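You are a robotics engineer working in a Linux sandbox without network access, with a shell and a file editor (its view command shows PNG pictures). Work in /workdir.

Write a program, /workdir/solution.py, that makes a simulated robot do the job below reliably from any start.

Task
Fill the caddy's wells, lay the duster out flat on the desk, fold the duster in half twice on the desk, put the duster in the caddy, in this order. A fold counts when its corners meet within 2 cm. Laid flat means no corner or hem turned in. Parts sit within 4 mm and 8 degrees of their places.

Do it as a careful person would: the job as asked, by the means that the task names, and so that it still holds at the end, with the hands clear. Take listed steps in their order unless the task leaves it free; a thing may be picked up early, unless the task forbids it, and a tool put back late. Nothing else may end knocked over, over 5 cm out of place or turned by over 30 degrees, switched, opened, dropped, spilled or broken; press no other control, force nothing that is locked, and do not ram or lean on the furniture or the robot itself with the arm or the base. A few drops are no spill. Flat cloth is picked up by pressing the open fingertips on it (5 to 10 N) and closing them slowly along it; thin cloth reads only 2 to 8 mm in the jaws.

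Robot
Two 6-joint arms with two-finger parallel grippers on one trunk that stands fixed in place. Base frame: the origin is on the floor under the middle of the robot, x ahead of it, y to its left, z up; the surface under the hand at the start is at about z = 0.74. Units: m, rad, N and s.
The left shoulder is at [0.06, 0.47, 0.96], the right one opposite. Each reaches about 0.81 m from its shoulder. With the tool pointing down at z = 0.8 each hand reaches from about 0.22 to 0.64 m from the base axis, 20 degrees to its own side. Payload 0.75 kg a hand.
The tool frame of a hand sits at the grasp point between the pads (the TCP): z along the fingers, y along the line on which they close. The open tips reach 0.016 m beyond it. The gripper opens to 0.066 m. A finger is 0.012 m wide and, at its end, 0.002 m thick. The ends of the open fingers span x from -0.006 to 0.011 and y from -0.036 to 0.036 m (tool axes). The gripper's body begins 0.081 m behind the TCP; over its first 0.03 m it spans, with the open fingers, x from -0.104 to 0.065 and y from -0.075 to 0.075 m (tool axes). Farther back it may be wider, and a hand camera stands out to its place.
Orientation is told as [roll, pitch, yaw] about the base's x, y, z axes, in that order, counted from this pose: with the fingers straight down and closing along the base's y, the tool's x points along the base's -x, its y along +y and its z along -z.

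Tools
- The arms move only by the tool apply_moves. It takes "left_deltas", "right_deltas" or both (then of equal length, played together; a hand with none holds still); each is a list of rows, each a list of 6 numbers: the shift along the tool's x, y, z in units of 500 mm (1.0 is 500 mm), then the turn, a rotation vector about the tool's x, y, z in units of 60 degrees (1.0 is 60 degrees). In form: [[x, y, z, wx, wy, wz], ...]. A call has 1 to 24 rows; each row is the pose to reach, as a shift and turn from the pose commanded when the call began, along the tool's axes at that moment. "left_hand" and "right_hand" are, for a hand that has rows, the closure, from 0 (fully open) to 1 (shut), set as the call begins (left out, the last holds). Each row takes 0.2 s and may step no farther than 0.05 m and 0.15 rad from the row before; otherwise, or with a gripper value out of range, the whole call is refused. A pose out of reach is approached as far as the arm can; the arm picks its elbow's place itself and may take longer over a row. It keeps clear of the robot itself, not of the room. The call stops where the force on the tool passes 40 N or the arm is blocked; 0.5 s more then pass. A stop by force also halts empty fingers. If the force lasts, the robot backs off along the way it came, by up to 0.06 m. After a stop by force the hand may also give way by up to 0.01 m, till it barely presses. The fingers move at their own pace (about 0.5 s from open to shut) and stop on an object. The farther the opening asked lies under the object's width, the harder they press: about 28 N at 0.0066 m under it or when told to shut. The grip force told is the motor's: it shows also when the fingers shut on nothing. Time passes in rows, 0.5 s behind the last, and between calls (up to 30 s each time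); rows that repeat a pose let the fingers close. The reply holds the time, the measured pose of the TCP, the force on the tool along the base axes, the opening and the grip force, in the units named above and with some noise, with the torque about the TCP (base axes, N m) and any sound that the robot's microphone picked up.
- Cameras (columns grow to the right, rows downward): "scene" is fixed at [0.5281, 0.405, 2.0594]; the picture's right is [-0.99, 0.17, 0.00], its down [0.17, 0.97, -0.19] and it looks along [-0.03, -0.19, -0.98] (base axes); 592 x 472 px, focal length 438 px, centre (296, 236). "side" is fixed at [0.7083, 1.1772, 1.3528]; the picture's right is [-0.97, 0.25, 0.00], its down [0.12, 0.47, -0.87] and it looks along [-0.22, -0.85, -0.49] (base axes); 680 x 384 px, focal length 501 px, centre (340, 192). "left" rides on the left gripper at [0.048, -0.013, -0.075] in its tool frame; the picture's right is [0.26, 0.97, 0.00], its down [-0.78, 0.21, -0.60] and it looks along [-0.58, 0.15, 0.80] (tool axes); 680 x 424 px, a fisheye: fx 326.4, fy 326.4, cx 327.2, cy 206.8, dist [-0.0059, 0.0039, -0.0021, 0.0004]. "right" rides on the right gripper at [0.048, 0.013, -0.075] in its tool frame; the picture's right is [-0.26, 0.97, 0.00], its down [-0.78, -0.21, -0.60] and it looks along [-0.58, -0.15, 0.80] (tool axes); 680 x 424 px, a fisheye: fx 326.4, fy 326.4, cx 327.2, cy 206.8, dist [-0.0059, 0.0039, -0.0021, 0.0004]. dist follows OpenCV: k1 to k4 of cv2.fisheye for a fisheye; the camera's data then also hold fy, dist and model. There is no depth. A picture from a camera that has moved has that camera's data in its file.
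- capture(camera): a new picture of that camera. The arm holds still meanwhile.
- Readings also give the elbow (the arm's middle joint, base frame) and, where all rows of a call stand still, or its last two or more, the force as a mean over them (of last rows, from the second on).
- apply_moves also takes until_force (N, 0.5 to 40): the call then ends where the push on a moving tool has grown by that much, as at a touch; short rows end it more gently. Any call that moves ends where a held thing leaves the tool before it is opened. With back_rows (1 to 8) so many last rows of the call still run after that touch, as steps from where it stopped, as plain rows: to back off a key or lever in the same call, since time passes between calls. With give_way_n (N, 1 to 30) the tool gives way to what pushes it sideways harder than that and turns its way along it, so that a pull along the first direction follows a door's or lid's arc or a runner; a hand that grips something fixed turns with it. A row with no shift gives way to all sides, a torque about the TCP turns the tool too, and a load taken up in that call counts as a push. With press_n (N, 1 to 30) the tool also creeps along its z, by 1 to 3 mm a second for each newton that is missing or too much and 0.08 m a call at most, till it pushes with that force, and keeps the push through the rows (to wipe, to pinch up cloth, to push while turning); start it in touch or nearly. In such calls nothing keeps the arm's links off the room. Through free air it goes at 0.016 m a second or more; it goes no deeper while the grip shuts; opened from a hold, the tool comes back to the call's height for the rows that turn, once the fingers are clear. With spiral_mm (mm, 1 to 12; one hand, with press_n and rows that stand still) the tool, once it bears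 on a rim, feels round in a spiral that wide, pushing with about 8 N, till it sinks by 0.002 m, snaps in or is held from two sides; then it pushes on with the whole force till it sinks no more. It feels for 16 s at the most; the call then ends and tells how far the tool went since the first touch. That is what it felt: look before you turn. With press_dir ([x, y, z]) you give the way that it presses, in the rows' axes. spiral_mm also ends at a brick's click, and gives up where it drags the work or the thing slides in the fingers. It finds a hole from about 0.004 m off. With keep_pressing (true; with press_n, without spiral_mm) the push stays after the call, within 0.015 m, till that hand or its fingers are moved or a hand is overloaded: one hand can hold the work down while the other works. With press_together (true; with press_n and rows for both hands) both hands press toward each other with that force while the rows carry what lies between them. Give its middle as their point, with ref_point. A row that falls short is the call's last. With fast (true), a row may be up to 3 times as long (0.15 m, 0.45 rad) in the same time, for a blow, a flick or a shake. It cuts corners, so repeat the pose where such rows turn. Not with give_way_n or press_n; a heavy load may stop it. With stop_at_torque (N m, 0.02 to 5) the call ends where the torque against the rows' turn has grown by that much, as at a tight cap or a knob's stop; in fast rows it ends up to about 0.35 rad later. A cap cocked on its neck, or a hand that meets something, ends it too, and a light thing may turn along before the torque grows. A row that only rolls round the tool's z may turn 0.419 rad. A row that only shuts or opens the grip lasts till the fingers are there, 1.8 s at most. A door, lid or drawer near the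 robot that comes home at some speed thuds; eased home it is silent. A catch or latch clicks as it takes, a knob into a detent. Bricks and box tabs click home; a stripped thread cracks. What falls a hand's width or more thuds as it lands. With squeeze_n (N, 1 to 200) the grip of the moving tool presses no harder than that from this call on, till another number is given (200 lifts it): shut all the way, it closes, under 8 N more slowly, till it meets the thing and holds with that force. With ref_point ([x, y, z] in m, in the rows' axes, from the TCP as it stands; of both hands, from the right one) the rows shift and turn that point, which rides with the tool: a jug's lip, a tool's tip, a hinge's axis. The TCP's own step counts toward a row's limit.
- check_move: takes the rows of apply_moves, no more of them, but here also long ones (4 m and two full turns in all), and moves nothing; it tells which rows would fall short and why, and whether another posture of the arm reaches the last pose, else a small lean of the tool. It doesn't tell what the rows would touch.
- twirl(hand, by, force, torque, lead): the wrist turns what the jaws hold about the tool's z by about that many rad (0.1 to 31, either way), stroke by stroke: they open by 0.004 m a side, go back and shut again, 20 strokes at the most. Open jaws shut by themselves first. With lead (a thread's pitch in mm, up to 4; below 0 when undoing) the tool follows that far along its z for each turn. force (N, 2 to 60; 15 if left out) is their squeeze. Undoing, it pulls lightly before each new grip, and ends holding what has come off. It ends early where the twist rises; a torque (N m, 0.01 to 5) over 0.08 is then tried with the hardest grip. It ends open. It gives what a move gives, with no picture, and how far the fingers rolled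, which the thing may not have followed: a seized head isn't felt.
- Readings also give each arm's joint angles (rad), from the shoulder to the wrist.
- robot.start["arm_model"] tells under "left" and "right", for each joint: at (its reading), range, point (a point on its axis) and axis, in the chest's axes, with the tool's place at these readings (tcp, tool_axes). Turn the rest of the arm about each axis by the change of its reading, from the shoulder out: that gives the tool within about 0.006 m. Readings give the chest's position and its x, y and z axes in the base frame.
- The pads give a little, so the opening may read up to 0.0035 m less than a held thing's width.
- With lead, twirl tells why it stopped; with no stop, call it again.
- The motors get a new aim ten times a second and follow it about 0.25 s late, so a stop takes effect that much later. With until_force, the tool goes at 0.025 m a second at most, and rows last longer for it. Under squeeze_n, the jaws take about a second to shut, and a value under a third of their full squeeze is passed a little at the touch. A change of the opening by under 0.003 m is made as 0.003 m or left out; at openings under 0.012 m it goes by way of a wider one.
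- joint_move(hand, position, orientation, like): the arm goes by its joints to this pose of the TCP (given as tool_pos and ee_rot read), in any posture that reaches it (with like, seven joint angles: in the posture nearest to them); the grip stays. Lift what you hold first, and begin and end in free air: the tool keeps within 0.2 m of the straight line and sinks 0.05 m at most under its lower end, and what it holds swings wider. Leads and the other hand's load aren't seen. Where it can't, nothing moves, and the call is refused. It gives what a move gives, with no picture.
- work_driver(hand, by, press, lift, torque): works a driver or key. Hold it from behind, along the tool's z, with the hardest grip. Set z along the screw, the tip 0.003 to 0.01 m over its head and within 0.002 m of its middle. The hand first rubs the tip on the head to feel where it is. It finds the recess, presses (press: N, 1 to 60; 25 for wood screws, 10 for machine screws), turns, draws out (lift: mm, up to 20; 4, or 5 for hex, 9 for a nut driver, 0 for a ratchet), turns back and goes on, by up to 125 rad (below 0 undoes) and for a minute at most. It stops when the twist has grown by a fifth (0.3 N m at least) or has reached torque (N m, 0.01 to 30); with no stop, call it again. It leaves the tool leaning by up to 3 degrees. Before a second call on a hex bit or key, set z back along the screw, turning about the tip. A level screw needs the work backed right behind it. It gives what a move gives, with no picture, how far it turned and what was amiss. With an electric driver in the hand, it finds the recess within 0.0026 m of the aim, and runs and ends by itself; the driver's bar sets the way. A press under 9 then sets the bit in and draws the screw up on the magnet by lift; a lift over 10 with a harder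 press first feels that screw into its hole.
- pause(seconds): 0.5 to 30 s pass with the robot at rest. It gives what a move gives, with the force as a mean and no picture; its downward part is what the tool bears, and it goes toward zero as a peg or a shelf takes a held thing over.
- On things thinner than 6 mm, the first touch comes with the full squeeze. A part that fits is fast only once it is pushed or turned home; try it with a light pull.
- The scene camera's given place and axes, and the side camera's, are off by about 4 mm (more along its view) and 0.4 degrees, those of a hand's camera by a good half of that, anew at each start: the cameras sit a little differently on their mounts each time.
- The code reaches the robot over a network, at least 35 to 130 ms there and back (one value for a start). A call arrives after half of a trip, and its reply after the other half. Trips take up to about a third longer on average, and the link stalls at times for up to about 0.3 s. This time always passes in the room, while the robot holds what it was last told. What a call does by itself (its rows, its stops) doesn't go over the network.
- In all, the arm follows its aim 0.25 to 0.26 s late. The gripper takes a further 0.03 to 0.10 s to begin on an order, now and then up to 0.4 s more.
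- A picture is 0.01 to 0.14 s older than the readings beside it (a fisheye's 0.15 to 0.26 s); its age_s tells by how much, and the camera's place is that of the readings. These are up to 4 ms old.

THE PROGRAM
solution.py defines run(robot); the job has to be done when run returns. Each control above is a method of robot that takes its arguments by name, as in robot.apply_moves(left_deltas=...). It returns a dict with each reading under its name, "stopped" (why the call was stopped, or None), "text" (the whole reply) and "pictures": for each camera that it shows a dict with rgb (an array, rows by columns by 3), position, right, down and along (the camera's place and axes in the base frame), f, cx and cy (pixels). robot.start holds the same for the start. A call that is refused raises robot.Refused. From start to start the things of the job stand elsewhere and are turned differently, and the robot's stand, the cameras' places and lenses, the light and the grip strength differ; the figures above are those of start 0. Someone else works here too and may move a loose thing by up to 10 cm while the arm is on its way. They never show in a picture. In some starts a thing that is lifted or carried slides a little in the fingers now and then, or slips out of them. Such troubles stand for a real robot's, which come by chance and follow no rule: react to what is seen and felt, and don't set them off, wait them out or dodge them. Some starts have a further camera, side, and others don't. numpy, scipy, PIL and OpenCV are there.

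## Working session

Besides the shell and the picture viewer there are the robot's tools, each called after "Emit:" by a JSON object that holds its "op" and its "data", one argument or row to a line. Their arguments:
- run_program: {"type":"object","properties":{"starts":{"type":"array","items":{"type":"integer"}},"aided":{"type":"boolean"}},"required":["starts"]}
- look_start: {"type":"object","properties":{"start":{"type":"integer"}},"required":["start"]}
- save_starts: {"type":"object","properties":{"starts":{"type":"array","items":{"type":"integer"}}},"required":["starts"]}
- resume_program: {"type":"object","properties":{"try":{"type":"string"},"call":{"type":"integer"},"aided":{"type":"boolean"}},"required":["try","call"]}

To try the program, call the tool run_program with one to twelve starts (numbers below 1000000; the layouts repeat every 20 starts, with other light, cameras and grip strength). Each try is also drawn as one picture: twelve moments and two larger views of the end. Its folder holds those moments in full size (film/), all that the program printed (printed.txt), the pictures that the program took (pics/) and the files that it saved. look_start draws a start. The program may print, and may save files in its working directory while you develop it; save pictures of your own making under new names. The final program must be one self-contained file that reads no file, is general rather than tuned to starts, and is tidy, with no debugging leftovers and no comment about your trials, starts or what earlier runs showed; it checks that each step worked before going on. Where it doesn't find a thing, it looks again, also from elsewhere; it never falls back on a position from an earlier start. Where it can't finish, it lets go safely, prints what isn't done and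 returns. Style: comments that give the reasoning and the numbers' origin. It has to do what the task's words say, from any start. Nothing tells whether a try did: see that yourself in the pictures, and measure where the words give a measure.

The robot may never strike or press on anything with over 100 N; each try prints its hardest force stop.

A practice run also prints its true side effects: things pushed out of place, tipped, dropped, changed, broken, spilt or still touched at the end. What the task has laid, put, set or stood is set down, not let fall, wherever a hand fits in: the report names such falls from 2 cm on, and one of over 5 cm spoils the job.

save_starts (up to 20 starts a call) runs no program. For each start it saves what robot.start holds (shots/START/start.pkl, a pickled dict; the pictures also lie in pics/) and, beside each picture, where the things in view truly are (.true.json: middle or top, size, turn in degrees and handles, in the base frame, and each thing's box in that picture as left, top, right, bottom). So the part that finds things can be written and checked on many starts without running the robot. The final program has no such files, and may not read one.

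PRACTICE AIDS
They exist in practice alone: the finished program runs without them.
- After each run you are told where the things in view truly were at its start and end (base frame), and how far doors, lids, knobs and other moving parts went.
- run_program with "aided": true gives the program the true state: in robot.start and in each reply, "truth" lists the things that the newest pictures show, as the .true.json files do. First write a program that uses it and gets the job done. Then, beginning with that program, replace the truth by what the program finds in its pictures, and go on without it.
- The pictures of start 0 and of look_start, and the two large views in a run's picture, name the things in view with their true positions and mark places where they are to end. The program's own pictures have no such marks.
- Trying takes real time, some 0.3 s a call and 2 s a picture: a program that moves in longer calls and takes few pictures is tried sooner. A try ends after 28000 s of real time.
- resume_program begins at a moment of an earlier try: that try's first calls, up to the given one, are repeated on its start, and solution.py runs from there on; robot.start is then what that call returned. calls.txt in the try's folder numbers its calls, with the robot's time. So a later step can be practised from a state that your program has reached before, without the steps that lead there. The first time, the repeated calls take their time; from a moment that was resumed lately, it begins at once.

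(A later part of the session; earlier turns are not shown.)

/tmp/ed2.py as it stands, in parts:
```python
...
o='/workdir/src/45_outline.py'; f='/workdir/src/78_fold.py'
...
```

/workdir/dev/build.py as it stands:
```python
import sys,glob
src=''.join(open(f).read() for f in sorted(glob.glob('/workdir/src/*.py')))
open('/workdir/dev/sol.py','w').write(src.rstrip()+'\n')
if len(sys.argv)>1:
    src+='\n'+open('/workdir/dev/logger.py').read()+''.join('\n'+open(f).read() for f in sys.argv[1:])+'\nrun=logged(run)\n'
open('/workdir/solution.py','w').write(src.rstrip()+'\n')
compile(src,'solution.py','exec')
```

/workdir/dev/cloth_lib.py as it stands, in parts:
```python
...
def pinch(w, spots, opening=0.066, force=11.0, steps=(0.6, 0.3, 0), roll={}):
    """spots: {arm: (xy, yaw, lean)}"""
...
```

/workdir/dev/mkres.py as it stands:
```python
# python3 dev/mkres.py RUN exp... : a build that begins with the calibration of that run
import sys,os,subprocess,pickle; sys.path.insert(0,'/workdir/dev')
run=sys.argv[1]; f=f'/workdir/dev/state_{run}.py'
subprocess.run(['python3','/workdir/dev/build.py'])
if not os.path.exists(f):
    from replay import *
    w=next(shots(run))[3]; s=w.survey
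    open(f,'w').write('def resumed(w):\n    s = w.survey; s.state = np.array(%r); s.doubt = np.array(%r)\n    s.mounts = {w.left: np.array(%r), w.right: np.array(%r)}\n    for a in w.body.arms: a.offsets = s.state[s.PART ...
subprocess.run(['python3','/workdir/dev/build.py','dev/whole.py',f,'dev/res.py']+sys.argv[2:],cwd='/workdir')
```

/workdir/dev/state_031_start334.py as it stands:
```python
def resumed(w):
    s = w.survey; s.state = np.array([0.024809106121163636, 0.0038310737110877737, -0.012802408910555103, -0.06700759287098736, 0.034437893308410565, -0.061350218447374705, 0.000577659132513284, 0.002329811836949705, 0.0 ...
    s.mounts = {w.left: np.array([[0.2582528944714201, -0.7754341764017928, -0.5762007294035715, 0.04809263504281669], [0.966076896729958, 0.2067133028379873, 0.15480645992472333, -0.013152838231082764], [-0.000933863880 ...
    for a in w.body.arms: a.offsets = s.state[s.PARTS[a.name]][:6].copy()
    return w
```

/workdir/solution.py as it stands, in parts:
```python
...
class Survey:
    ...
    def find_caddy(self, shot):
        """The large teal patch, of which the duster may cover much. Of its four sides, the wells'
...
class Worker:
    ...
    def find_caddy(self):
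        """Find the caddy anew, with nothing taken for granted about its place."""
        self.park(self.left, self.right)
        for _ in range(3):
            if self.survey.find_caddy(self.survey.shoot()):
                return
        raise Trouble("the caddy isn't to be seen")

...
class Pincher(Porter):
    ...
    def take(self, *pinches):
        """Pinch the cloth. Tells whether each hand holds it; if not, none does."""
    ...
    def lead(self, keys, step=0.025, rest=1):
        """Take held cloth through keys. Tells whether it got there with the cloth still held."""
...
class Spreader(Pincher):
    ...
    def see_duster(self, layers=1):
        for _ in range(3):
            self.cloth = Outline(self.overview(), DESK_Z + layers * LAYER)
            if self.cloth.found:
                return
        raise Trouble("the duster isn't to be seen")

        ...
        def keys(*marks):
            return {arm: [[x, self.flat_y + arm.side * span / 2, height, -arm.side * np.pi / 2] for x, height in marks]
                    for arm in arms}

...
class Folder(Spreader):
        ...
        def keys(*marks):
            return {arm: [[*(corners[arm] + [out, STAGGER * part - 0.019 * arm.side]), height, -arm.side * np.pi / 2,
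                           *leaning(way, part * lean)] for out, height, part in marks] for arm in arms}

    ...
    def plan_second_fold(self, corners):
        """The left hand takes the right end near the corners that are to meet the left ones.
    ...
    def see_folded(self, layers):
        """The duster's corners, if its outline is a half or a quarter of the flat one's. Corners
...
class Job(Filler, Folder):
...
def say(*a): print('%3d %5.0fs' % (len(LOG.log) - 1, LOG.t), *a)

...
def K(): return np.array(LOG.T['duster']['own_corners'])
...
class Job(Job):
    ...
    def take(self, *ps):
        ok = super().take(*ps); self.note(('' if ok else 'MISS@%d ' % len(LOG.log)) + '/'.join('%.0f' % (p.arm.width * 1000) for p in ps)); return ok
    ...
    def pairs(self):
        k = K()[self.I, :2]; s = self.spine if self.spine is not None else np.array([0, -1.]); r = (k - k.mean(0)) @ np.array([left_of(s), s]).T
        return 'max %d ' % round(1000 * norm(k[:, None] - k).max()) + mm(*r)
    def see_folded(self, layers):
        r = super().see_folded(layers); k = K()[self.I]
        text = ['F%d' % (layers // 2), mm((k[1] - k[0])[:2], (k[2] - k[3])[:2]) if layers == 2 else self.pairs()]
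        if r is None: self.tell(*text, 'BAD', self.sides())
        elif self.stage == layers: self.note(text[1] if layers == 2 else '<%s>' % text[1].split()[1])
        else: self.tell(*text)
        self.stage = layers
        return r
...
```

View /tmp/m.png

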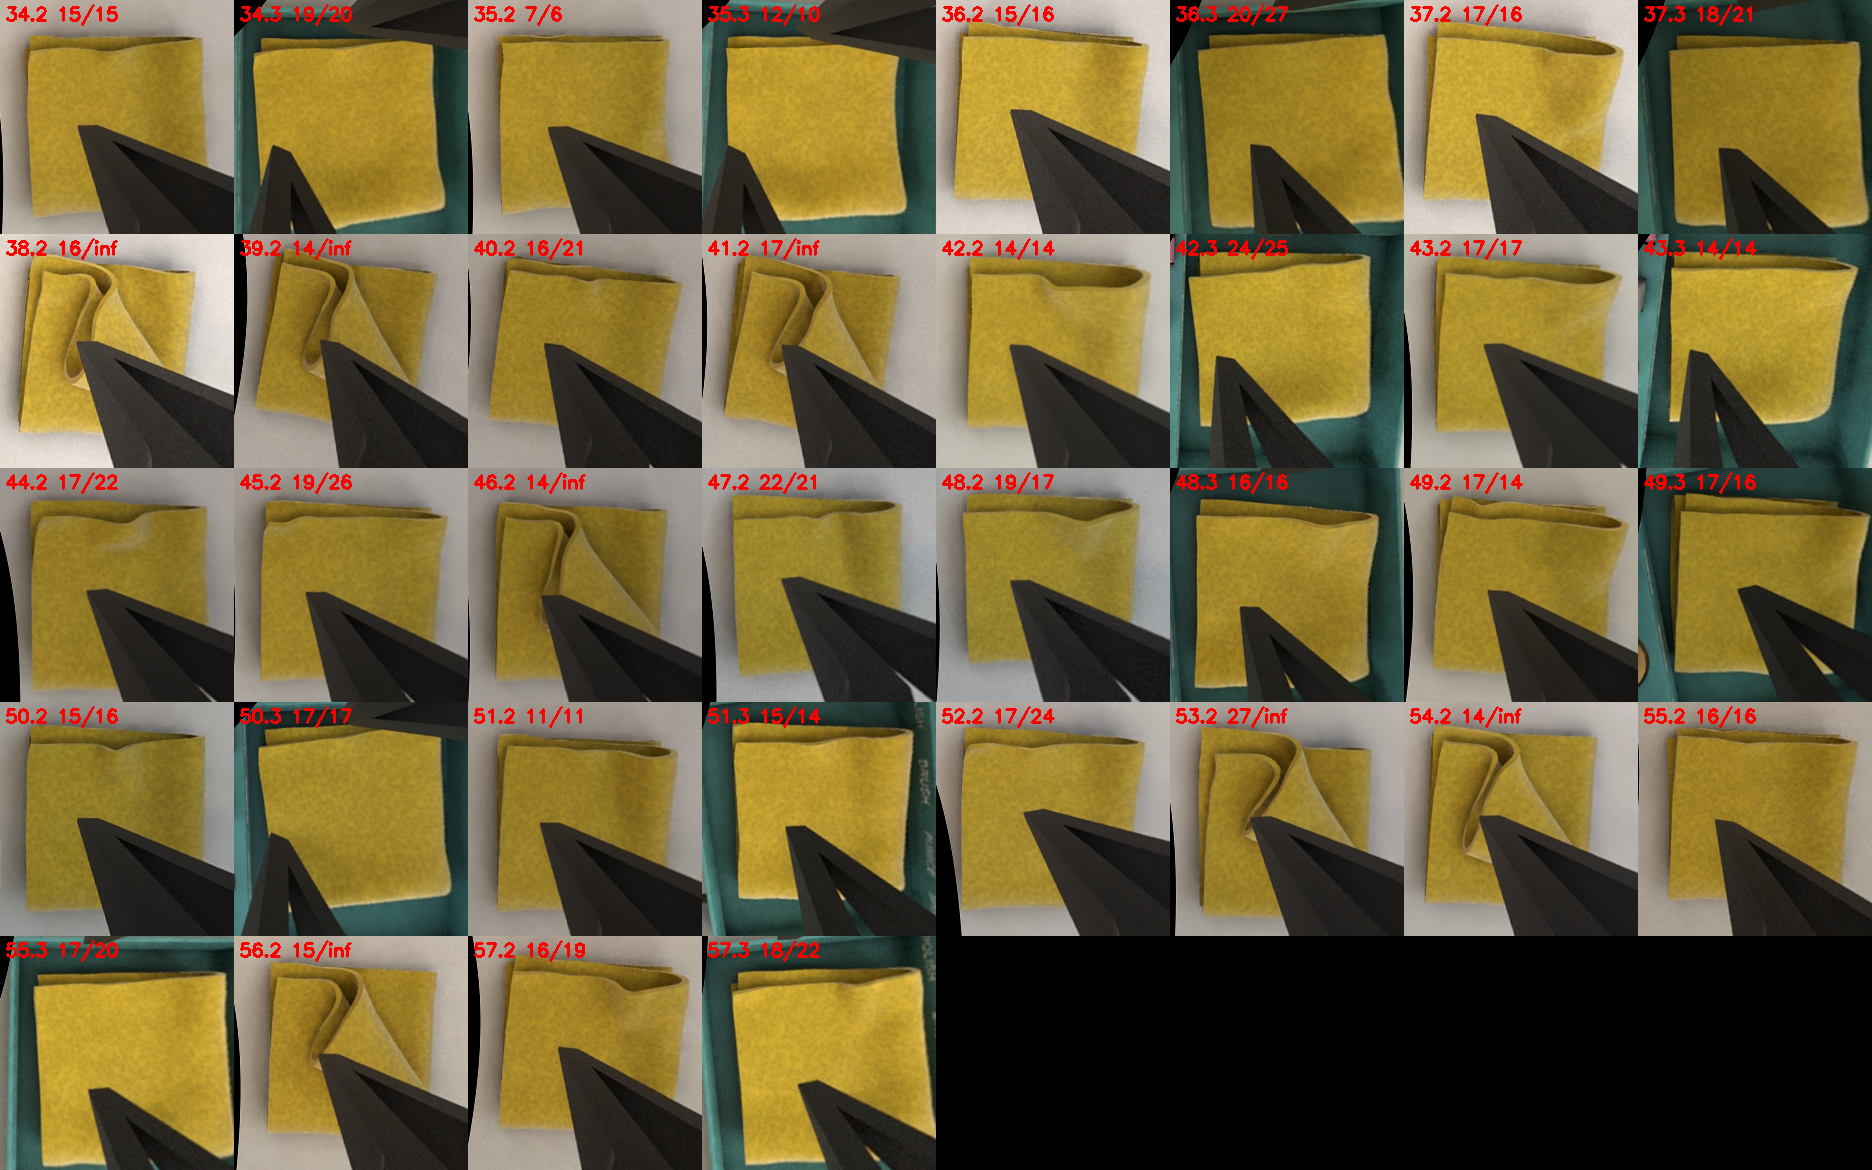

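```bash
cd /workdir; python3 dev/t_calls.py 043_start394 301 322 | cut -c1-150; python3 dev/t_pics.py 4 0.7 043_start394:311,450,604 043_start402:315,560,700 043_start396:385,782; cat src/60_caddy.py
```

```text
301 capture {'camera': 'left'} 
302 apply_m {'left_deltas': 1, 'left_hand': 0.44} l [406, 85, 848] f[4, -4, 4] w37.1 g0 r [119, -225, 1082] f[1, 3, 1] w22.4 g0 
303 apply_m {'left_deltas': 3} l [405, 84, 924] f[-2, 3, -6] w37.1 g0 r [119, -225, 1082] f[1, 3, -1] w22.4 g0 
304 joint_m {'hand': 'left'} l [376, 54, 929] f[-8, 12, -2] w37.1 g0 r [119, -225, 1082] f[1, 3, 0] w22.4 g0 
305 apply_m {'left_deltas': 5} l [376, 53, 824] f[3, -4, 4] w37.1 g0 r [119, -225, 1082] f[1, 2, 0] w22.4 g0 
306 capture {'camera': 'left'} 
307 apply_m {'left_deltas': 3} l [407, 65, 778] f[-12, 14, 3] w37.1 g0 r [119, -225, 1082] f[1, 2, -1] w22.4 g0 
308 apply_m {'left_deltas': 5} l [410, 63, 757] f[-13, 16, 9] w36.8 g0 r [119, -226, 1082] f[1, 3, 0] w22.4 g0 
309 apply_m {'squeeze_n': 60, 'left_deltas': 3, 'left_hand': 1.0} l [414, 62, 760] f[-8, 12, 11] w4.8 g23 r [119, -226, 1082] f[0, 3, 0] w22.4 g0 
310 apply_m {'left_deltas': 14} l [405, 300, 850] f[11, -5, -2] w4.5 g23 r [118, -226, 1082] f[1, 2, 1] w22.4 g0 
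311 capture {'camera': 'left'} 
312 apply_m {'left_deltas': 8} l [396, 359, 771] f[2, 0, 11] w4.5 g23 r [118, -226, 1082] f[0, 2, 0] w22.4 g0 
313 apply_m {'left_deltas': 1, 'left_hand': 0.63} l [395, 360, 768] f[4, -1, 5] w24.6 g0 r [118, -226, 1082] f[1, 3, 0] w22.4 g0 
314 apply_m {'left_deltas': 5} l [401, 380, 850] f[-2, 1, -7] w24.6 g0 r [118, -226, 1082] f[1, 2, 0] w22.4 g0 
315 apply_m {'left_deltas': 4} l [402, 381, 996] f[-2, 0, -7] w24.6 g0 r [118, -226, 1082] f[1, 2, 0] w22.4 g0 
316 joint_m {'hand': 'left'} l [140, 226, 1079] f[3, -9, 4] w24.6 g0 r [118, -226, 1082] f[0, 2, 0] w22.4 g0 
317 capture {'camera': 'scene'} 
318 apply_m {'left_deltas': 1, 'left_hand': 0.0} l [139, 227, 1079] f[2, -8, 5] w65.9 g0 r [118, -226, 1083] f[1, 1, 0] w22.4 g0 
319 joint_m {'hand': 'left'} l [399, 371, 922] f[-10, 1, -1] w65.9 g0 r [118, -226, 1083] f[1, 1, 0] w22.4 g0 
320 apply_m {'left_deltas': 4} l [399, 371, 854] f[3, -1, 5] w65.9 g0 r [118, -226, 1083] f[0, 3, 1] w22.4 g0 
321 capture {'camera': 'left'} 
322 apply_m {'left_deltas': 5} l [402, 370, 992] f[-1, 0, -7] w65.9 g0 r [118, -226, 1083] f[1, 1, 0] w22.4 g0 
# ---------------------------------------------------------------------------------------------
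# Shifting the caddy. Its wells may lie beyond the arms' reach, and it may stand where the hands
# need room for the duster. It is slid by a wall of its tray, and put back in the end.
# ---------------------------------------------------------------------------------------------
WALL_GRIPS = ([(x, -0.1363, 0.0) for x in (-0.07, 0, 0.07)]         # x, y and the wall's heading
              + [(x, y, np.pi / 2) for x in (-0.1233, 0.1233) for y in (-0.09, -0.04, 0.005)])
WALL_OPENING = 0.032
RUN_UP = 0.275                              # from the folded duster's middle to the tray's
EASY_REACH = 0.6                            # from the shoulder, with the fingers straight down


def spots_of(places, points):
    """Where points of the caddy are when it stands at each of these (x, y, yaw)."""
    spots = np.exp(1j * places[:, 2:]) * (np.asarray(points) @ [1, 1j])
    return np.stack([spots.real, spots.imag], -1) + places[:, None, :2]


def room_at(places, points):
    """How far the nearest of these points is from the caddy at each of these places."""
    local = ((points @ [1, 1j]) - (places[:, :2] @ [1, 1j])[:, None]) * np.exp(-1j * places[:, 2:])
    out = np.abs(np.stack([local.real, local.imag], -1)) - CADDY_SIZE[:2] / 2
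    return (norm(np.maximum(out, 0)) + np.minimum(out.max(-1), 0)).min(1)


def tray_lines(places):
    """The tray's middle, and the way along its length that leads to the right."""
    ways = toward(places[:, 2]).T
    return spots_of(places, [TRAY_MIDDLE])[:, 0], ways * np.where(ways[:, 1:] < 0, 1, -1)


class Porter(Worker):
    in_vain = ()                            # where the last grips were, if they didn't shift the caddy

    @property
    def flat_y(self):
        """The duster is laid out where both hands reach it, with room for the caddy on its right."""
        return np.clip(self.survey.desk[1] - DESK_SIZE[1] / 2 + 0.46, 0.125, 0.17)

    @property
    def near_x(self):
        """The flat duster's near hem, with room before it for a finger on the desk, and for a hand."""
        return max(self.survey.desk[0] - DESK_SIZE[0] / 2 + 0.03, 0.32)

    def caddy_goal(self, cost_of):
        """The best place that the caddy can be slid to without touching anything (or None).

        A cost of 1 is worth 0.1 m or 45 degrees of sliding, and so is sliding it at all.
        """
        now, desk = self.survey.caddy, self.survey.desk
        moves = lattice((-20, -20, -18), (20, 20, 18), 1) * [0.02, 0.02, np.pi / 18]
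        corners = spots_of(now + moves, rectangle((0, 0), CADDY_SIZE[:2])) - desk[:2]
        # It may jut out a little over the desk's right end; the wall behind it mustn't touch.
        fits = ((corners > -DESK_SIZE / 2 - [0, 0.07]) & (corners < DESK_SIZE / 2 - 0.01)).all((1, 2))
        fits &= corners[..., 0].min(1) + desk[0] > STAND_FRONT + 0.03
        fits &= self.holdable(now + moves, [self.right], EASY_REACH - 0.015)
        cost = cost_of(now + moves) + np.where(
            moves.any(1), np.where(fits, 1, np.inf) + norm(moves[:, :2]) / 0.1 + np.abs(moves[:, 2]) / 0.8, 0)
        order = np.argsort(cost)[:min(4000, np.isfinite(cost).sum())]
        points = [thing.filling(thing.pose)[:, :2] for thing in self.others() if not thing.in_well]
        points = np.vstack(points + [self.cloth.points[::10] if self.cloth.found else np.zeros((1, 2))])
        points = np.unique(np.round(points / 0.008), axis=0) * 0.008
        if not len(order):
            return None
        # It strays by up to 2 cm from its way, so nothing may come nearer than it is or than that.
        ways = [now + part * moves[order] for part in np.linspace(0, 1, 13)]
        room = np.min([np.where(self.holdable(places, self.body.arms, EASY_REACH + 0.04 * (k < 5)),
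                                room_at(places, points), -1) for k, places in enumerate(ways)], 0)
        room[~moves[order].any(1)] = 1
        cost = cost[order] + np.where(room < min(0.02, room_at(now[None], points)[0] - 0.002), np.inf,
                                      np.maximum(0.045 - room, 0) / 0.025)
        return now + moves[order[cost.argmin()]] if np.isfinite(cost.min()) else None

    @staticmethod
    def holdable(places, arms, reach):
        grips = spots_of(places, np.array(WALL_GRIPS)[:, :2])
        return np.min([norm(grips - arm.shoulder[:2]).min(1) for arm in arms], 0) < reach

    def hindrance(self, places):
        """The cost of having the caddy at these places while the hands work on the duster.

        The hands need room beside its right hem, and more at the far corner, where they lean over.
        The filled wells stand higher than the tray. The folded duster is to be drawn into the tray
        along its length, from a place within reach.
        """
        right = self.flat_y - DUSTER_SIDE / 2
        hem = lattice((0.28, right), (0.7, right + 0.2), 0.04)
        corner = np.array([[0.56, right - 0.04]])
        wells = spots_of(places, [middle for middle, _ in WELLS.values()])
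        tray, way = tray_lines(places)
        start, end = tray - RUN_UP * way, norm(tray + 0.06 * way - self.right.shoulder[:2])
        lacks = [(0.055 - room_at(places, hem)) / 0.006, (0.08 - room_at(places, corner)) / 0.04,
                 (wells[..., 1].max(1) - right + 0.145) / 0.012, (0.16 - norm(wells - corner).min(1)) / 0.03,
                 (end - 0.52) / 0.03, (end - 0.57) / 0.01, (0.3 - end) / 0.02,
                 (start[:, 0] - 0.5) / 0.015, (self.near_x + 0.04 - start[:, 0]) / 0.01, (way[:, 1] + 0.6) / 0.03,
                 -desk_margin(self.survey.desk, wells.mean(1)) / 0.005]     # it might tip off the desk
        return np.maximum(lacks, 0).sum(0)

    def make_room(self):
        """Shift the caddy if that pays. Tells whether it did."""
        now = self.survey.caddy
        goal = self.caddy_goal(self.hindrance) if self.hindrance(now[None])[0] > 1.5 else None
        if goal is None or np.all(goal == now):
            return False
        self.slide_caddy(goal)
        return True

    def wall_grip(self, places):
        """The arm and the grip (in the caddy's frame) that last longest along these places."""
        move, options = places[-1] - places[0], []
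        twist = 0.7 * np.clip(move[2] / 0.3, -1, 1)
        things = [(thing.in_well, thing) for thing in self.others()]
        for arm, (x, y, along), flip, lean in itertools.product(
                self.body.arms, WALL_GRIPS, (0, np.pi), (0, 0.25, -0.25, 0.5, -0.5)):
            grip = pose([x, y, CADDY_SIZE[2] - 0.003], tool_axes(along + flip, lean))
            first = on_desk(places[0]) @ grip
            if not arm.reaches(shifted(first, UP * 0.05), first):
                continue
            count, last = 0, first
            for place in places:
                hands = [twisted(on_desk(place) @ grip, twist * part) for part in (0, 1)]
                back = on_desk(self.survey.caddy) @ inverse(on_desk(place))     # for what rides along
                points = hand_points(WALL_OPENING)
                if not arm.reaches(last, *hands) or clearance(points, hands, [STAND]) < 0.01 or any(
                        clearance(points, [back @ hand if rides else hand for hand in hands], [thing]) < 0.008
                        for rides, thing in things):
                    break
                count, last = count + 1, hands[0]
            # The grip is little more than a pivot: it does best in line with the way, and pulling.
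            lever = about_z(places[0][2])[:2, :2] @ [x, y]
            strain = abs(lever @ left_of(move)) * 30 - lever @ move[:2] * 10
            # The inner finger needs 28 mm between the wall and the duster.
            free = norm(self.cloth.points - carry(on_desk(self.survey.caddy), grip[:3, 3])[:2]).min() if self.cloth.found else 1
            doubt = max(0.028 - free, 0) / 0.005 + 3 * self.in_vain[1:].count((x, y))
            options.append((-count + abs(lean) + strain + doubt + 0.3 * (lean < 0), count, arm, grip))
        options = [option for option in options if option[1] > 1]
        return min(options, key=lambda option: option[0])[1:] if options else None

    def route(self, goal):
        """The places on the way to a goal. If the hands can't pass the caddy on along the straight
        way, and nothing is left on the desk, the way is bowed toward the robot."""
        now = self.survey.caddy
        move = goal - now
        clear = all(thing.in_well for thing in self.things) and self.lies_in_tray()
        for bow in (0, 0.04, 0.08, 0.12, 0) if clear else (0,):
            count = int(np.ceil(max((norm(move[:2]) + bow) / 0.03, abs(move[2]) / 0.17))) + 1
            places = rest = np.array([now + part * move - [bow * np.sin(np.pi * part), 0, 0]
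                                      for part in np.linspace(0, 1, count)])
            while clear and len(rest) > 1 and (choice := self.wall_grip(rest)):
                rest = rest[choice[0] - 1:]
            if len(rest) == 1:
                break
        return places

    def lies_on_caddy(self):
        """Whether any of the duster does."""
        return self.cloth.found and room_at(self.survey.caddy[None], self.cloth.points)[0] < -0.01

    def lies_in_tray(self):
        """Whether all of the duster does."""
        if not self.cloth.found:
            return False
        spots = (self.cloth.points - self.survey.caddy[:2]) @ about_z(self.survey.caddy[2])[:2, :2]
        return np.all(np.abs(spots - TRAY_MIDDLE) < TRAY_SIZE / 2 + 0.004)

    def stroke(self, goal):
        """Slide the caddy toward a place as far as one grip allows."""
        now, places = self.survey.caddy, self.route(goal)
        choice = self.wall_grip(places)
        if choice is None:
            raise Trouble("no hand can take hold of the caddy")
        count, arm, grip = choice
        self.body.grip({arm: WALL_OPENING})
        self.travel(arm, shifted(on_desk(now) @ grip, UP * 0.05))
        # The caddy may have been moved. If the scene camera has denied that once, it is believed.
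        sure = self.see_caddy(arm, 0.004).fitted or self.in_vain
        self.in_vain += (tuple(grip[:2, 3]),)
        if not sure or norm(self.survey.caddy - now) > 0.06:
            return
        self.body.settle({arm: shifted(on_desk(self.survey.caddy) @ grip, UP * 0.025)}, 0.002)
        self.body.go({arm: on_desk(self.survey.caddy) @ grip}, step=0.015, rest=1)
        self.put_down = lambda: self.body.grip({arm: WALL_OPENING})
        if arm.pose[2, 3] < RIM_Z + 0.006:  # else a finger has come down on the wall
            self.body.grip({arm: 0}, rows=2, squeeze_n=200)
            self.drag_caddy(arm, grip, list(places[1:count]) + [places[count - 1]] * 3)
        self.put_down()
        self.rise(arm, RIM_Z + 0.06)

    def drag_caddy(self, arm, grip, places):
        """The pads are narrow, so the caddy turns only once the hand is twisted well ahead of it."""
        twist, along = 0.0, unit(np.cross(UP, grip[:3, 1]))
        for place in places:
            hand = twisted(on_desk(place) @ grip, twist)
            if not arm.reaches(arm.pose, hand) or arm.width < 0.001:
                return
            stopped = self.body.go({arm: hand}, step=0.015, rest=1)
            # Guess its place from where the hand is, and let the scene camera correct that.
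            yaw = place[2] - 0.3 * (place[2] - self.survey.caddy[2])
            self.survey.reset("caddy", np.r_[(arm.pose[:3, 3] - about_z(yaw) @ grip[:3, 3])[:2], yaw],
                              [0.01, 0.01, 0.1])
            shot = self.survey.shoot()
            shot.hide(self.others())
            if not self.survey.fit(shot, 12) or (stopped and "force" in stopped):
                return
            slid = carry(inverse(on_desk(self.survey.caddy)), arm.pose[:3, 3]) - grip[:3, 3]
            miss = wrap(place[2] - self.survey.caddy[2])
            if norm(slid) > 0.025 or abs(miss) > 0.35 or (np.all(place == places[-1]) and abs(miss) < 0.035):
                return
            place_along = along * (slid @ along)
            grip, twist = shifted(grip, 0.7 * place_along), np.clip(twist + 1.2 * miss, -0.9, 0.9)

    def slide_caddy(self, goal, within=0.012):
        """The goal's yaw tells the way round. Tells whether the caddy got there."""
        turned_so_far, self.in_vain = self.survey.caddy[2], ()
        for strokes in range(8):
            turned_so_far += wrap(self.survey.caddy[2] - turned_so_far)
            move = np.r_[goal[:2] - self.survey.caddy[:2], goal[2] - turned_so_far]
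            there = norm(move[:2]) < within and abs(move[2]) < 6 * within
            if there or strokes == 7:
                return there
            before = self.survey.caddy
            self.stroke(before + move)
            self.overview()
            if norm((self.survey.caddy - before) * [1, 1, 0.15]) > 0.006:
                self.in_vain = ()


def twisted(where, angle):
    return pose(where[:3, 3], about_z(angle) @ where[:3, :3])
```

View /tmp/m.png

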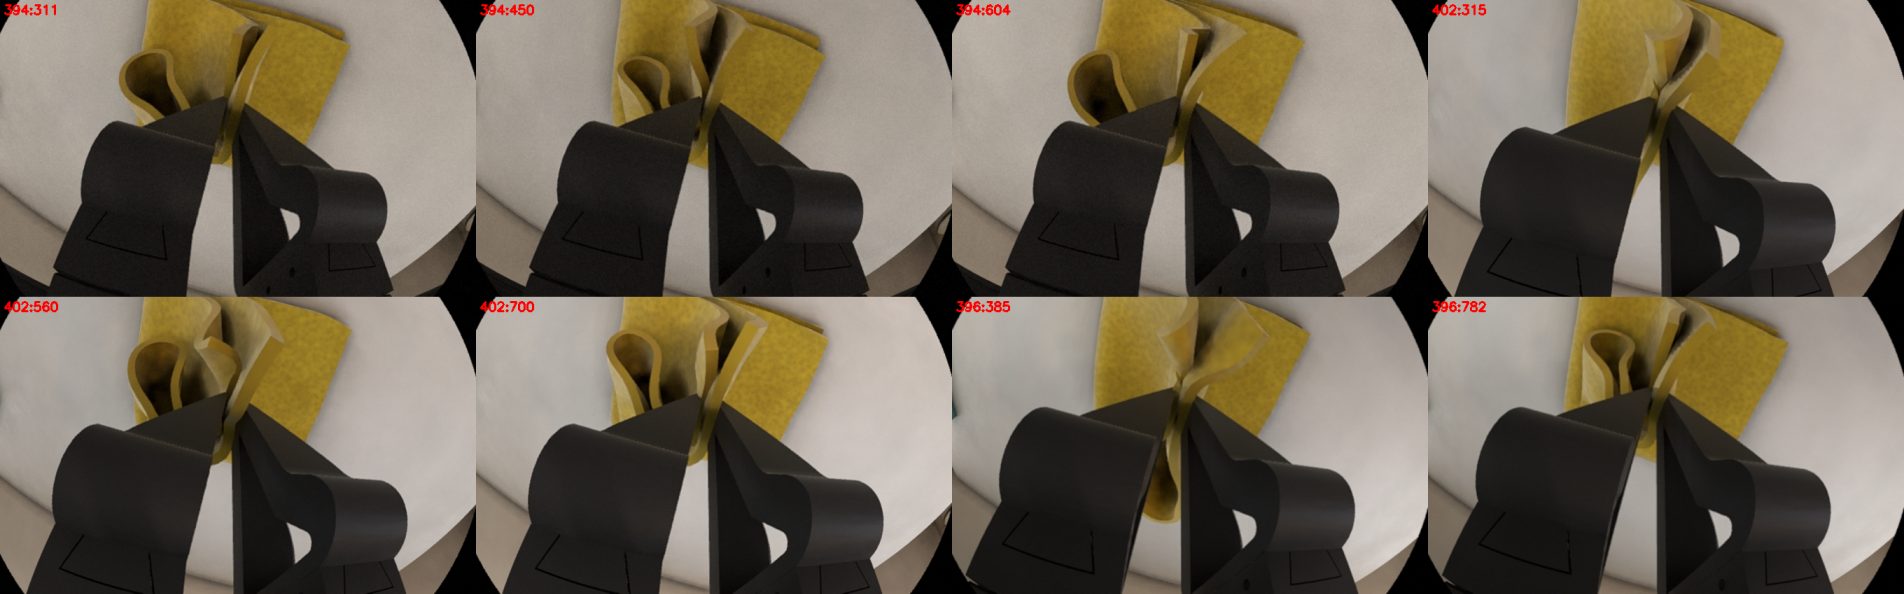

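```bash
cd /workdir; cat > dev/e.py <<'EOF'
def run(robot):
    w = resumed(Job(robot))
    for t in w.things: t.in_well = True
    w.find_caddy(); w.home = w.survey.caddy; w.stage = 2
    w.see_duster(2); k = K(); o = np.argsort(-k[:, 1]); w.I = [*o[:2][np.argsort(k[o[:2], 2])], *o[2:][np.argsort(-k[o[2:], 2])]]
    corners = w.see_folded(2); pinch, keys, mark = w.plan_second_fold(corners); arm = w.left
    w.take(pinch); keys = keys + [*pinch.shift, 0, 0, 0, 0]
    for T in (0, 0.35, 0, 0.6, 0):
        kk = np.vstack([keys[:3], (keys[2] + keys[3]) / 2 + [0, 0, 0.006, 0, 0, 0], keys[3]]); kk[:, 3] += T * np.array([0, .5, 1, 1, 0])
        w.lead({arm: kk}, rest=2); LOG.capture(camera='left'); say('T', T, w.pairs())
        w.lead({arm: keys[4:6]}, 0.015); LOG.capture(camera='left'); say('T', T, w.pairs())
        w.lead({arm: list(keys[4::-1]) + [keys[0] - [0, 0.01, 0.025, 0, 0, 0]]}, rest=2); LOG.capture(camera='left'); say('back', w.pairs())
EOF
python3 dev/mkres.py 043_start394 dev/e.py; tail -5 solution.py
```

```text
        w.lead({arm: kk}, rest=2); LOG.capture(camera='left'); say('T', T, w.pairs())
        w.lead({arm: keys[4:6]}, 0.015); LOG.capture(camera='left'); say('T', T, w.pairs())
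        w.lead({arm: list(keys[4::-1]) + [keys[0] - [0, 0.01, 0.025, 0, 0, 0]]}, rest=2); LOG.capture(camera='left'); say('back', w.pairs())

run=logged(run)
```

Emit:
{"op": "resume_program", "data": {
  "try": "043_start394",
  "call": 301,
  "aided": true
}}

```text
start 394: the program ran to its end; ended at 334 s after 0 calls; force stops 0; side effects: none; picture: runs/044_start394/film.png
truly, at the start (base frame, m): caddy middle [0.583, -0.068, 0.76], turned -129.0 degrees; polish bottle middle [0.316, -0.163, 0.797], turned -113.0 degrees; pot brush middle [0.443, -0.306, 0.776], turned -15.0 degrees; pumice block middle [0.295, -0.257, 0.775], turned 180.0 degrees; dry sponge middle [0.323, 0.055, 0.782], turned -166.0 degrees; duster middle [0.455, 0.308, 0.762], its own corners [[0.57, 0.35, 0.763], [0.491, 0.399, 0.743], [0.388, 0.233, 0.744], [0.54, 0.206, 0.743]], 29% lying open; desk top [0.599, 0.14, 0.74], turned 90.0 degrees; caddy top [0.557, -0.047, 0.745], turned -129.0 degrees
truly, at the end (base frame, m): caddy middle [0.505, -0.323, 0.76], turned 120.0 degrees; polish bottle middle [0.464, -0.456, 0.802], turned 177.0 degrees; pot brush middle [0.429, -0.397, 0.781], turned -47.0 degrees; pumice block middle [0.397, -0.339, 0.78], turned 120.0 degrees; dry sponge middle [0.366, -0.288, 0.787], turned 120.0 degrees; duster middle [0.437, 0.227, 0.747], its own corners [[0.361, 0.386, 0.753], [0.354, 0.382, 0.744], [0.366, 0.064, 0.743], [0.361, 0.073, 0.752]], 52% lying open; desk top [0.599, 0.14, 0.74], turned 90.0 degrees; caddy top [0.534, -0.306, 0.745], turned 120.0 degrees
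KeyError: 'right'
 [('run', 2798), ('__init__', 2080), ('__init__', 1190), ('__init__', 635)]
```

```bash
cd /workdir && ls && wc -l src/*.py && cat dev/e.py && cat dev/mkres.py && cat dev/res.py | head -80
```

```text
a.png
dev
pics
runs
shots
solution.py
src
start0
     8 src/00_head.py
   101 src/10_geometry.py
   243 src/20_arms.py
   190 src/30_camera.py
    50 src/35_solids.py
   195 src/40_survey.py
   194 src/45_outline.py
   199 src/47_things.py
   138 src/50_worker.py
   230 src/60_caddy.py
   305 src/65_fill.py
   217 src/70_pinch.py
   207 src/75_duster.py
   307 src/78_fold.py
    35 src/90_job.py
  2619 total
def run(robot):
    w = resumed(Job(robot))
    for t in w.things: t.in_well = True
    w.find_caddy(); w.home = w.survey.caddy; w.stage = 2
    w.see_duster(2); k = K(); o = np.argsort(-k[:, 1]); w.I = [*o[:2][np.argsort(k[o[:2], 2])], *o[2:][np.argsort(-k[o[2:], 2])]]
    corners = w.see_folded(2); pinch, keys, mark = w.plan_second_fold(corners); arm = w.left
    w.take(pinch); keys = keys + [*pinch.shift, 0, 0, 0, 0]
    for T in (0, 0.35, 0, 0.6, 0):
        kk = np.vstack([keys[:3], (keys[2] + keys[3]) / 2 + [0, 0, 0.006, 0, 0, 0], keys[3]]); kk[:, 3] += T * np.array([0, .5, 1, 1, 0])
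        w.lead({arm: kk}, rest=2); LOG.capture(camera='left'); say('T', T, w.pairs())
        w.lead({arm: keys[4:6]}, 0.015); LOG.capture(camera='left'); say('T', T, w.pairs())
        w.lead({arm: list(keys[4::-1]) + [keys[0] - [0, 0.01, 0.025, 0, 0, 0]]}, rest=2); LOG.capture(camera='left'); say('back', w.pairs())
# python3 dev/mkres.py RUN exp... : a build that begins with the calibration of that run
import sys,os,subprocess,pickle; sys.path.insert(0,'/workdir/dev')
run=sys.argv[1]; f=f'/workdir/dev/state_{run}.py'
subprocess.run(['python3','/workdir/dev/build.py'])
if not os.path.exists(f):
    from replay import *
    w=next(shots(run))[3]; s=w.survey
    open(f,'w').write('def resumed(w):\n    s = w.survey; s.state = np.array(%r); s.doubt = np.array(%r)\n    s.mounts = {w.left: np.array(%r), w.right: np.array(%r)}\n    for a in w.body.arms: a.offsets = s.state[s.PARTS[a.name]][:6].copy()\n    return w\n'%(s.state.tolist(),s.doubt.tolist(),s.mounts[w.left].tolist(),s.mounts[w.right].tolist()))
subprocess.run(['python3','/workdir/dev/build.py','dev/whole.py',f,'dev/res.py']+sys.argv[2:],cwd='/workdir')
def ready(robot):
    w = resumed(Job(robot))
    for t in w.things: t.in_well = True
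    w.find_caddy(); w.home = w.survey.caddy; w.spine = np.array([0, -1.]); w.see_duster(4); w.by_spine(w.rectangle_seen(.03))
    w.I = list(np.argsort(K()[:, 2])); w.notes.clear()
    return w
def show(w, tag, origin=None):
    k = K()[w.I]; s = w.spine; o = k[:, :2].mean(0) if origin is None else origin
    r = np.c_[(k[:, :2] - o) @ np.array([left_of(s), s]).T, k[:, 2] - .74]
    say(tag, 'max %d' % round(1000 * norm(k[:, None, :2] - k[:, :2]).max()), mm(*r), 'top %d' % (LOG.T['duster']['top_z'] * 1000 - 740))
def eye(w, arm):
    k = K(); p = k.mean(0); inward = unit(np.array(LOG.T['duster']['centre'][:2]) - p[:2])
    v = w.gaze(arm, p + (-0.01, 0.0, 0.19), p + [*(0.028 * inward), 0], 0)
    if arm.reaches(v): w.body.grip({arm: FULL_OPENING}); w.travel(arm, v); LOG.capture(camera=arm.name); say('P')
def tug(w, arm, depth=0.04, close=0.02, force=8, side=0.03, gap_=0.004, step=0.012, floor=0.0):
    k = K()[w.I][:, :2]; s = w.spine; mid = np.array(LOG.T['duster']['centre'][:2]); o = k.mean(0)
    across = left_of(s) * np.sign(left_of(s) @ (mid - o))
    edge = o + across * side + s * ((k - o) @ s).min()
    way = Pinch(edge + s * (depth - gap_) / 2, s, depth + gap_, step, edge)
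    _, p = w.plan_pinch(arm, [(0, way)])
    if p is None: return say('no plan')
    w.body.grip({arm: p.opening}); w.travel(arm, p.hand(0.05)); w.body.settle({arm: p.hand(0.03 + floor)}, 0.002, 2); f0 = arm.force[2]
    soft = 0.0045 * norm(p.middle - arm.shoulder[:2]) ** 2
    w.body.go({arm: p.hand(floor + 0.006 - (force - 6) * soft)}, step=0.008, rest=1)
    for _ in range(3):
        if abs(arm.force[2] - force) > 2: w.body.press({arm: np.clip((force - arm.force[2]) * soft, -0.006, 0.01)})
    show(w, ' down f%.0f/%.0f h%.1f' % (f0, arm.force[2], key_of(arm.pose)[2] * 1000), o)
    for c in np.arange(0.007, close + 1e-4, 0.007):
        w.body.grip({arm: p.opening - c}, rows=2); show(w, ' w%.0f' % (arm.width * 1000), o)
    w.body.go({arm: shifted(arm.pose, UP * 0.06)}, step=0.015); show(w, 'tugged', o)
def brush(w, arm, inside=0.06, side=0.025, h=0.018, by=0.01):
    k = K()[w.I][:, :2]; s = w.spine; mid = np.array(LOG.T['duster']['centre'][:2]); o = k.mean(0)
    across = left_of(s) * np.sign(left_of(s) @ (mid - o)); p = o + across * side + s * inside; yaw = 0
    w.body.grip({arm: 0}); w.travel(arm, hand_at(np.r_[p, 0.06, yaw, 0, 0])); w.body.settle({arm: hand_at(np.r_[p, 0.045, yaw, 0, 0])}, 0.001, 2)
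    w.body.go({arm: hand_at(np.r_[p, h, yaw, 0, 0])}, step=0.007, rest=1); show(w, ' down h%.1f' % (key_of(arm.pose)[2] * 1000), o)
    w.body.go({arm: hand_at(np.r_[p - s * by, h, yaw, 0, 0])}, step=0.004, rest=1); show(w, ' moved h%.1f %.1f' % (key_of(arm.pose)[2] * 1000, (p - key_of(arm.pose)[:2]) @ s * 1000), o)
    w.body.go({arm: shifted(arm.pose, UP * 0.04)}, step=0.01); show(w, 'brushed', o)
def traced_stow(self, pinch, keys):
    if not self.take(pinch): return False
    keys[0][:2] += pinch.shift; arm = pinch.arm; (tray,), (way,) = tray_lines(self.survey.caddy[None])
    if 'keys' in V:
        end = (keys[-1][:2] - tray) @ way; keys = keys[:1] + [[*(tray + a * way), h, keys[-1][3], *leaning(-way, l)] for a, h, l in V['keys'](end)]
    def tr(tag):
        k = K()[self.I]; a = (k[:, :2] - tray) @ way * 1000; b = (k[:, :2] - tray) @ left_of(way) * 1000; z = k[:, 2] * 1000 - 740; h = key_of(arm.pose)
        print(tag, 'hand %d,%d w%.0f' % ((h[:2] - tray) @ way * 1000, h[2] * 1000, arm.width * 1000), 'L1 %d,%d' % (a[0], z[0]), ' '.join('%d,%d' % (round(a[i] - a[0]), z[i]) for i in (1, 2, 3)), 'b', *np.round(b[1:] - b[0]).astype(int))
    ways = self.cloth_ways({arm: keys}, {arm: arm.pose}, 0.015)[arm]; tr('p')
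    cuts = [0] + [len(ways) - c for c in V.get('cuts', (5, 2))] + [len(ways)]
    for i, j in zip(cuts, cuts[1:]): self.body.follow({arm: ways[i:j]}); tr('')
    self.let_go([arm]); tr('end'); return True
```

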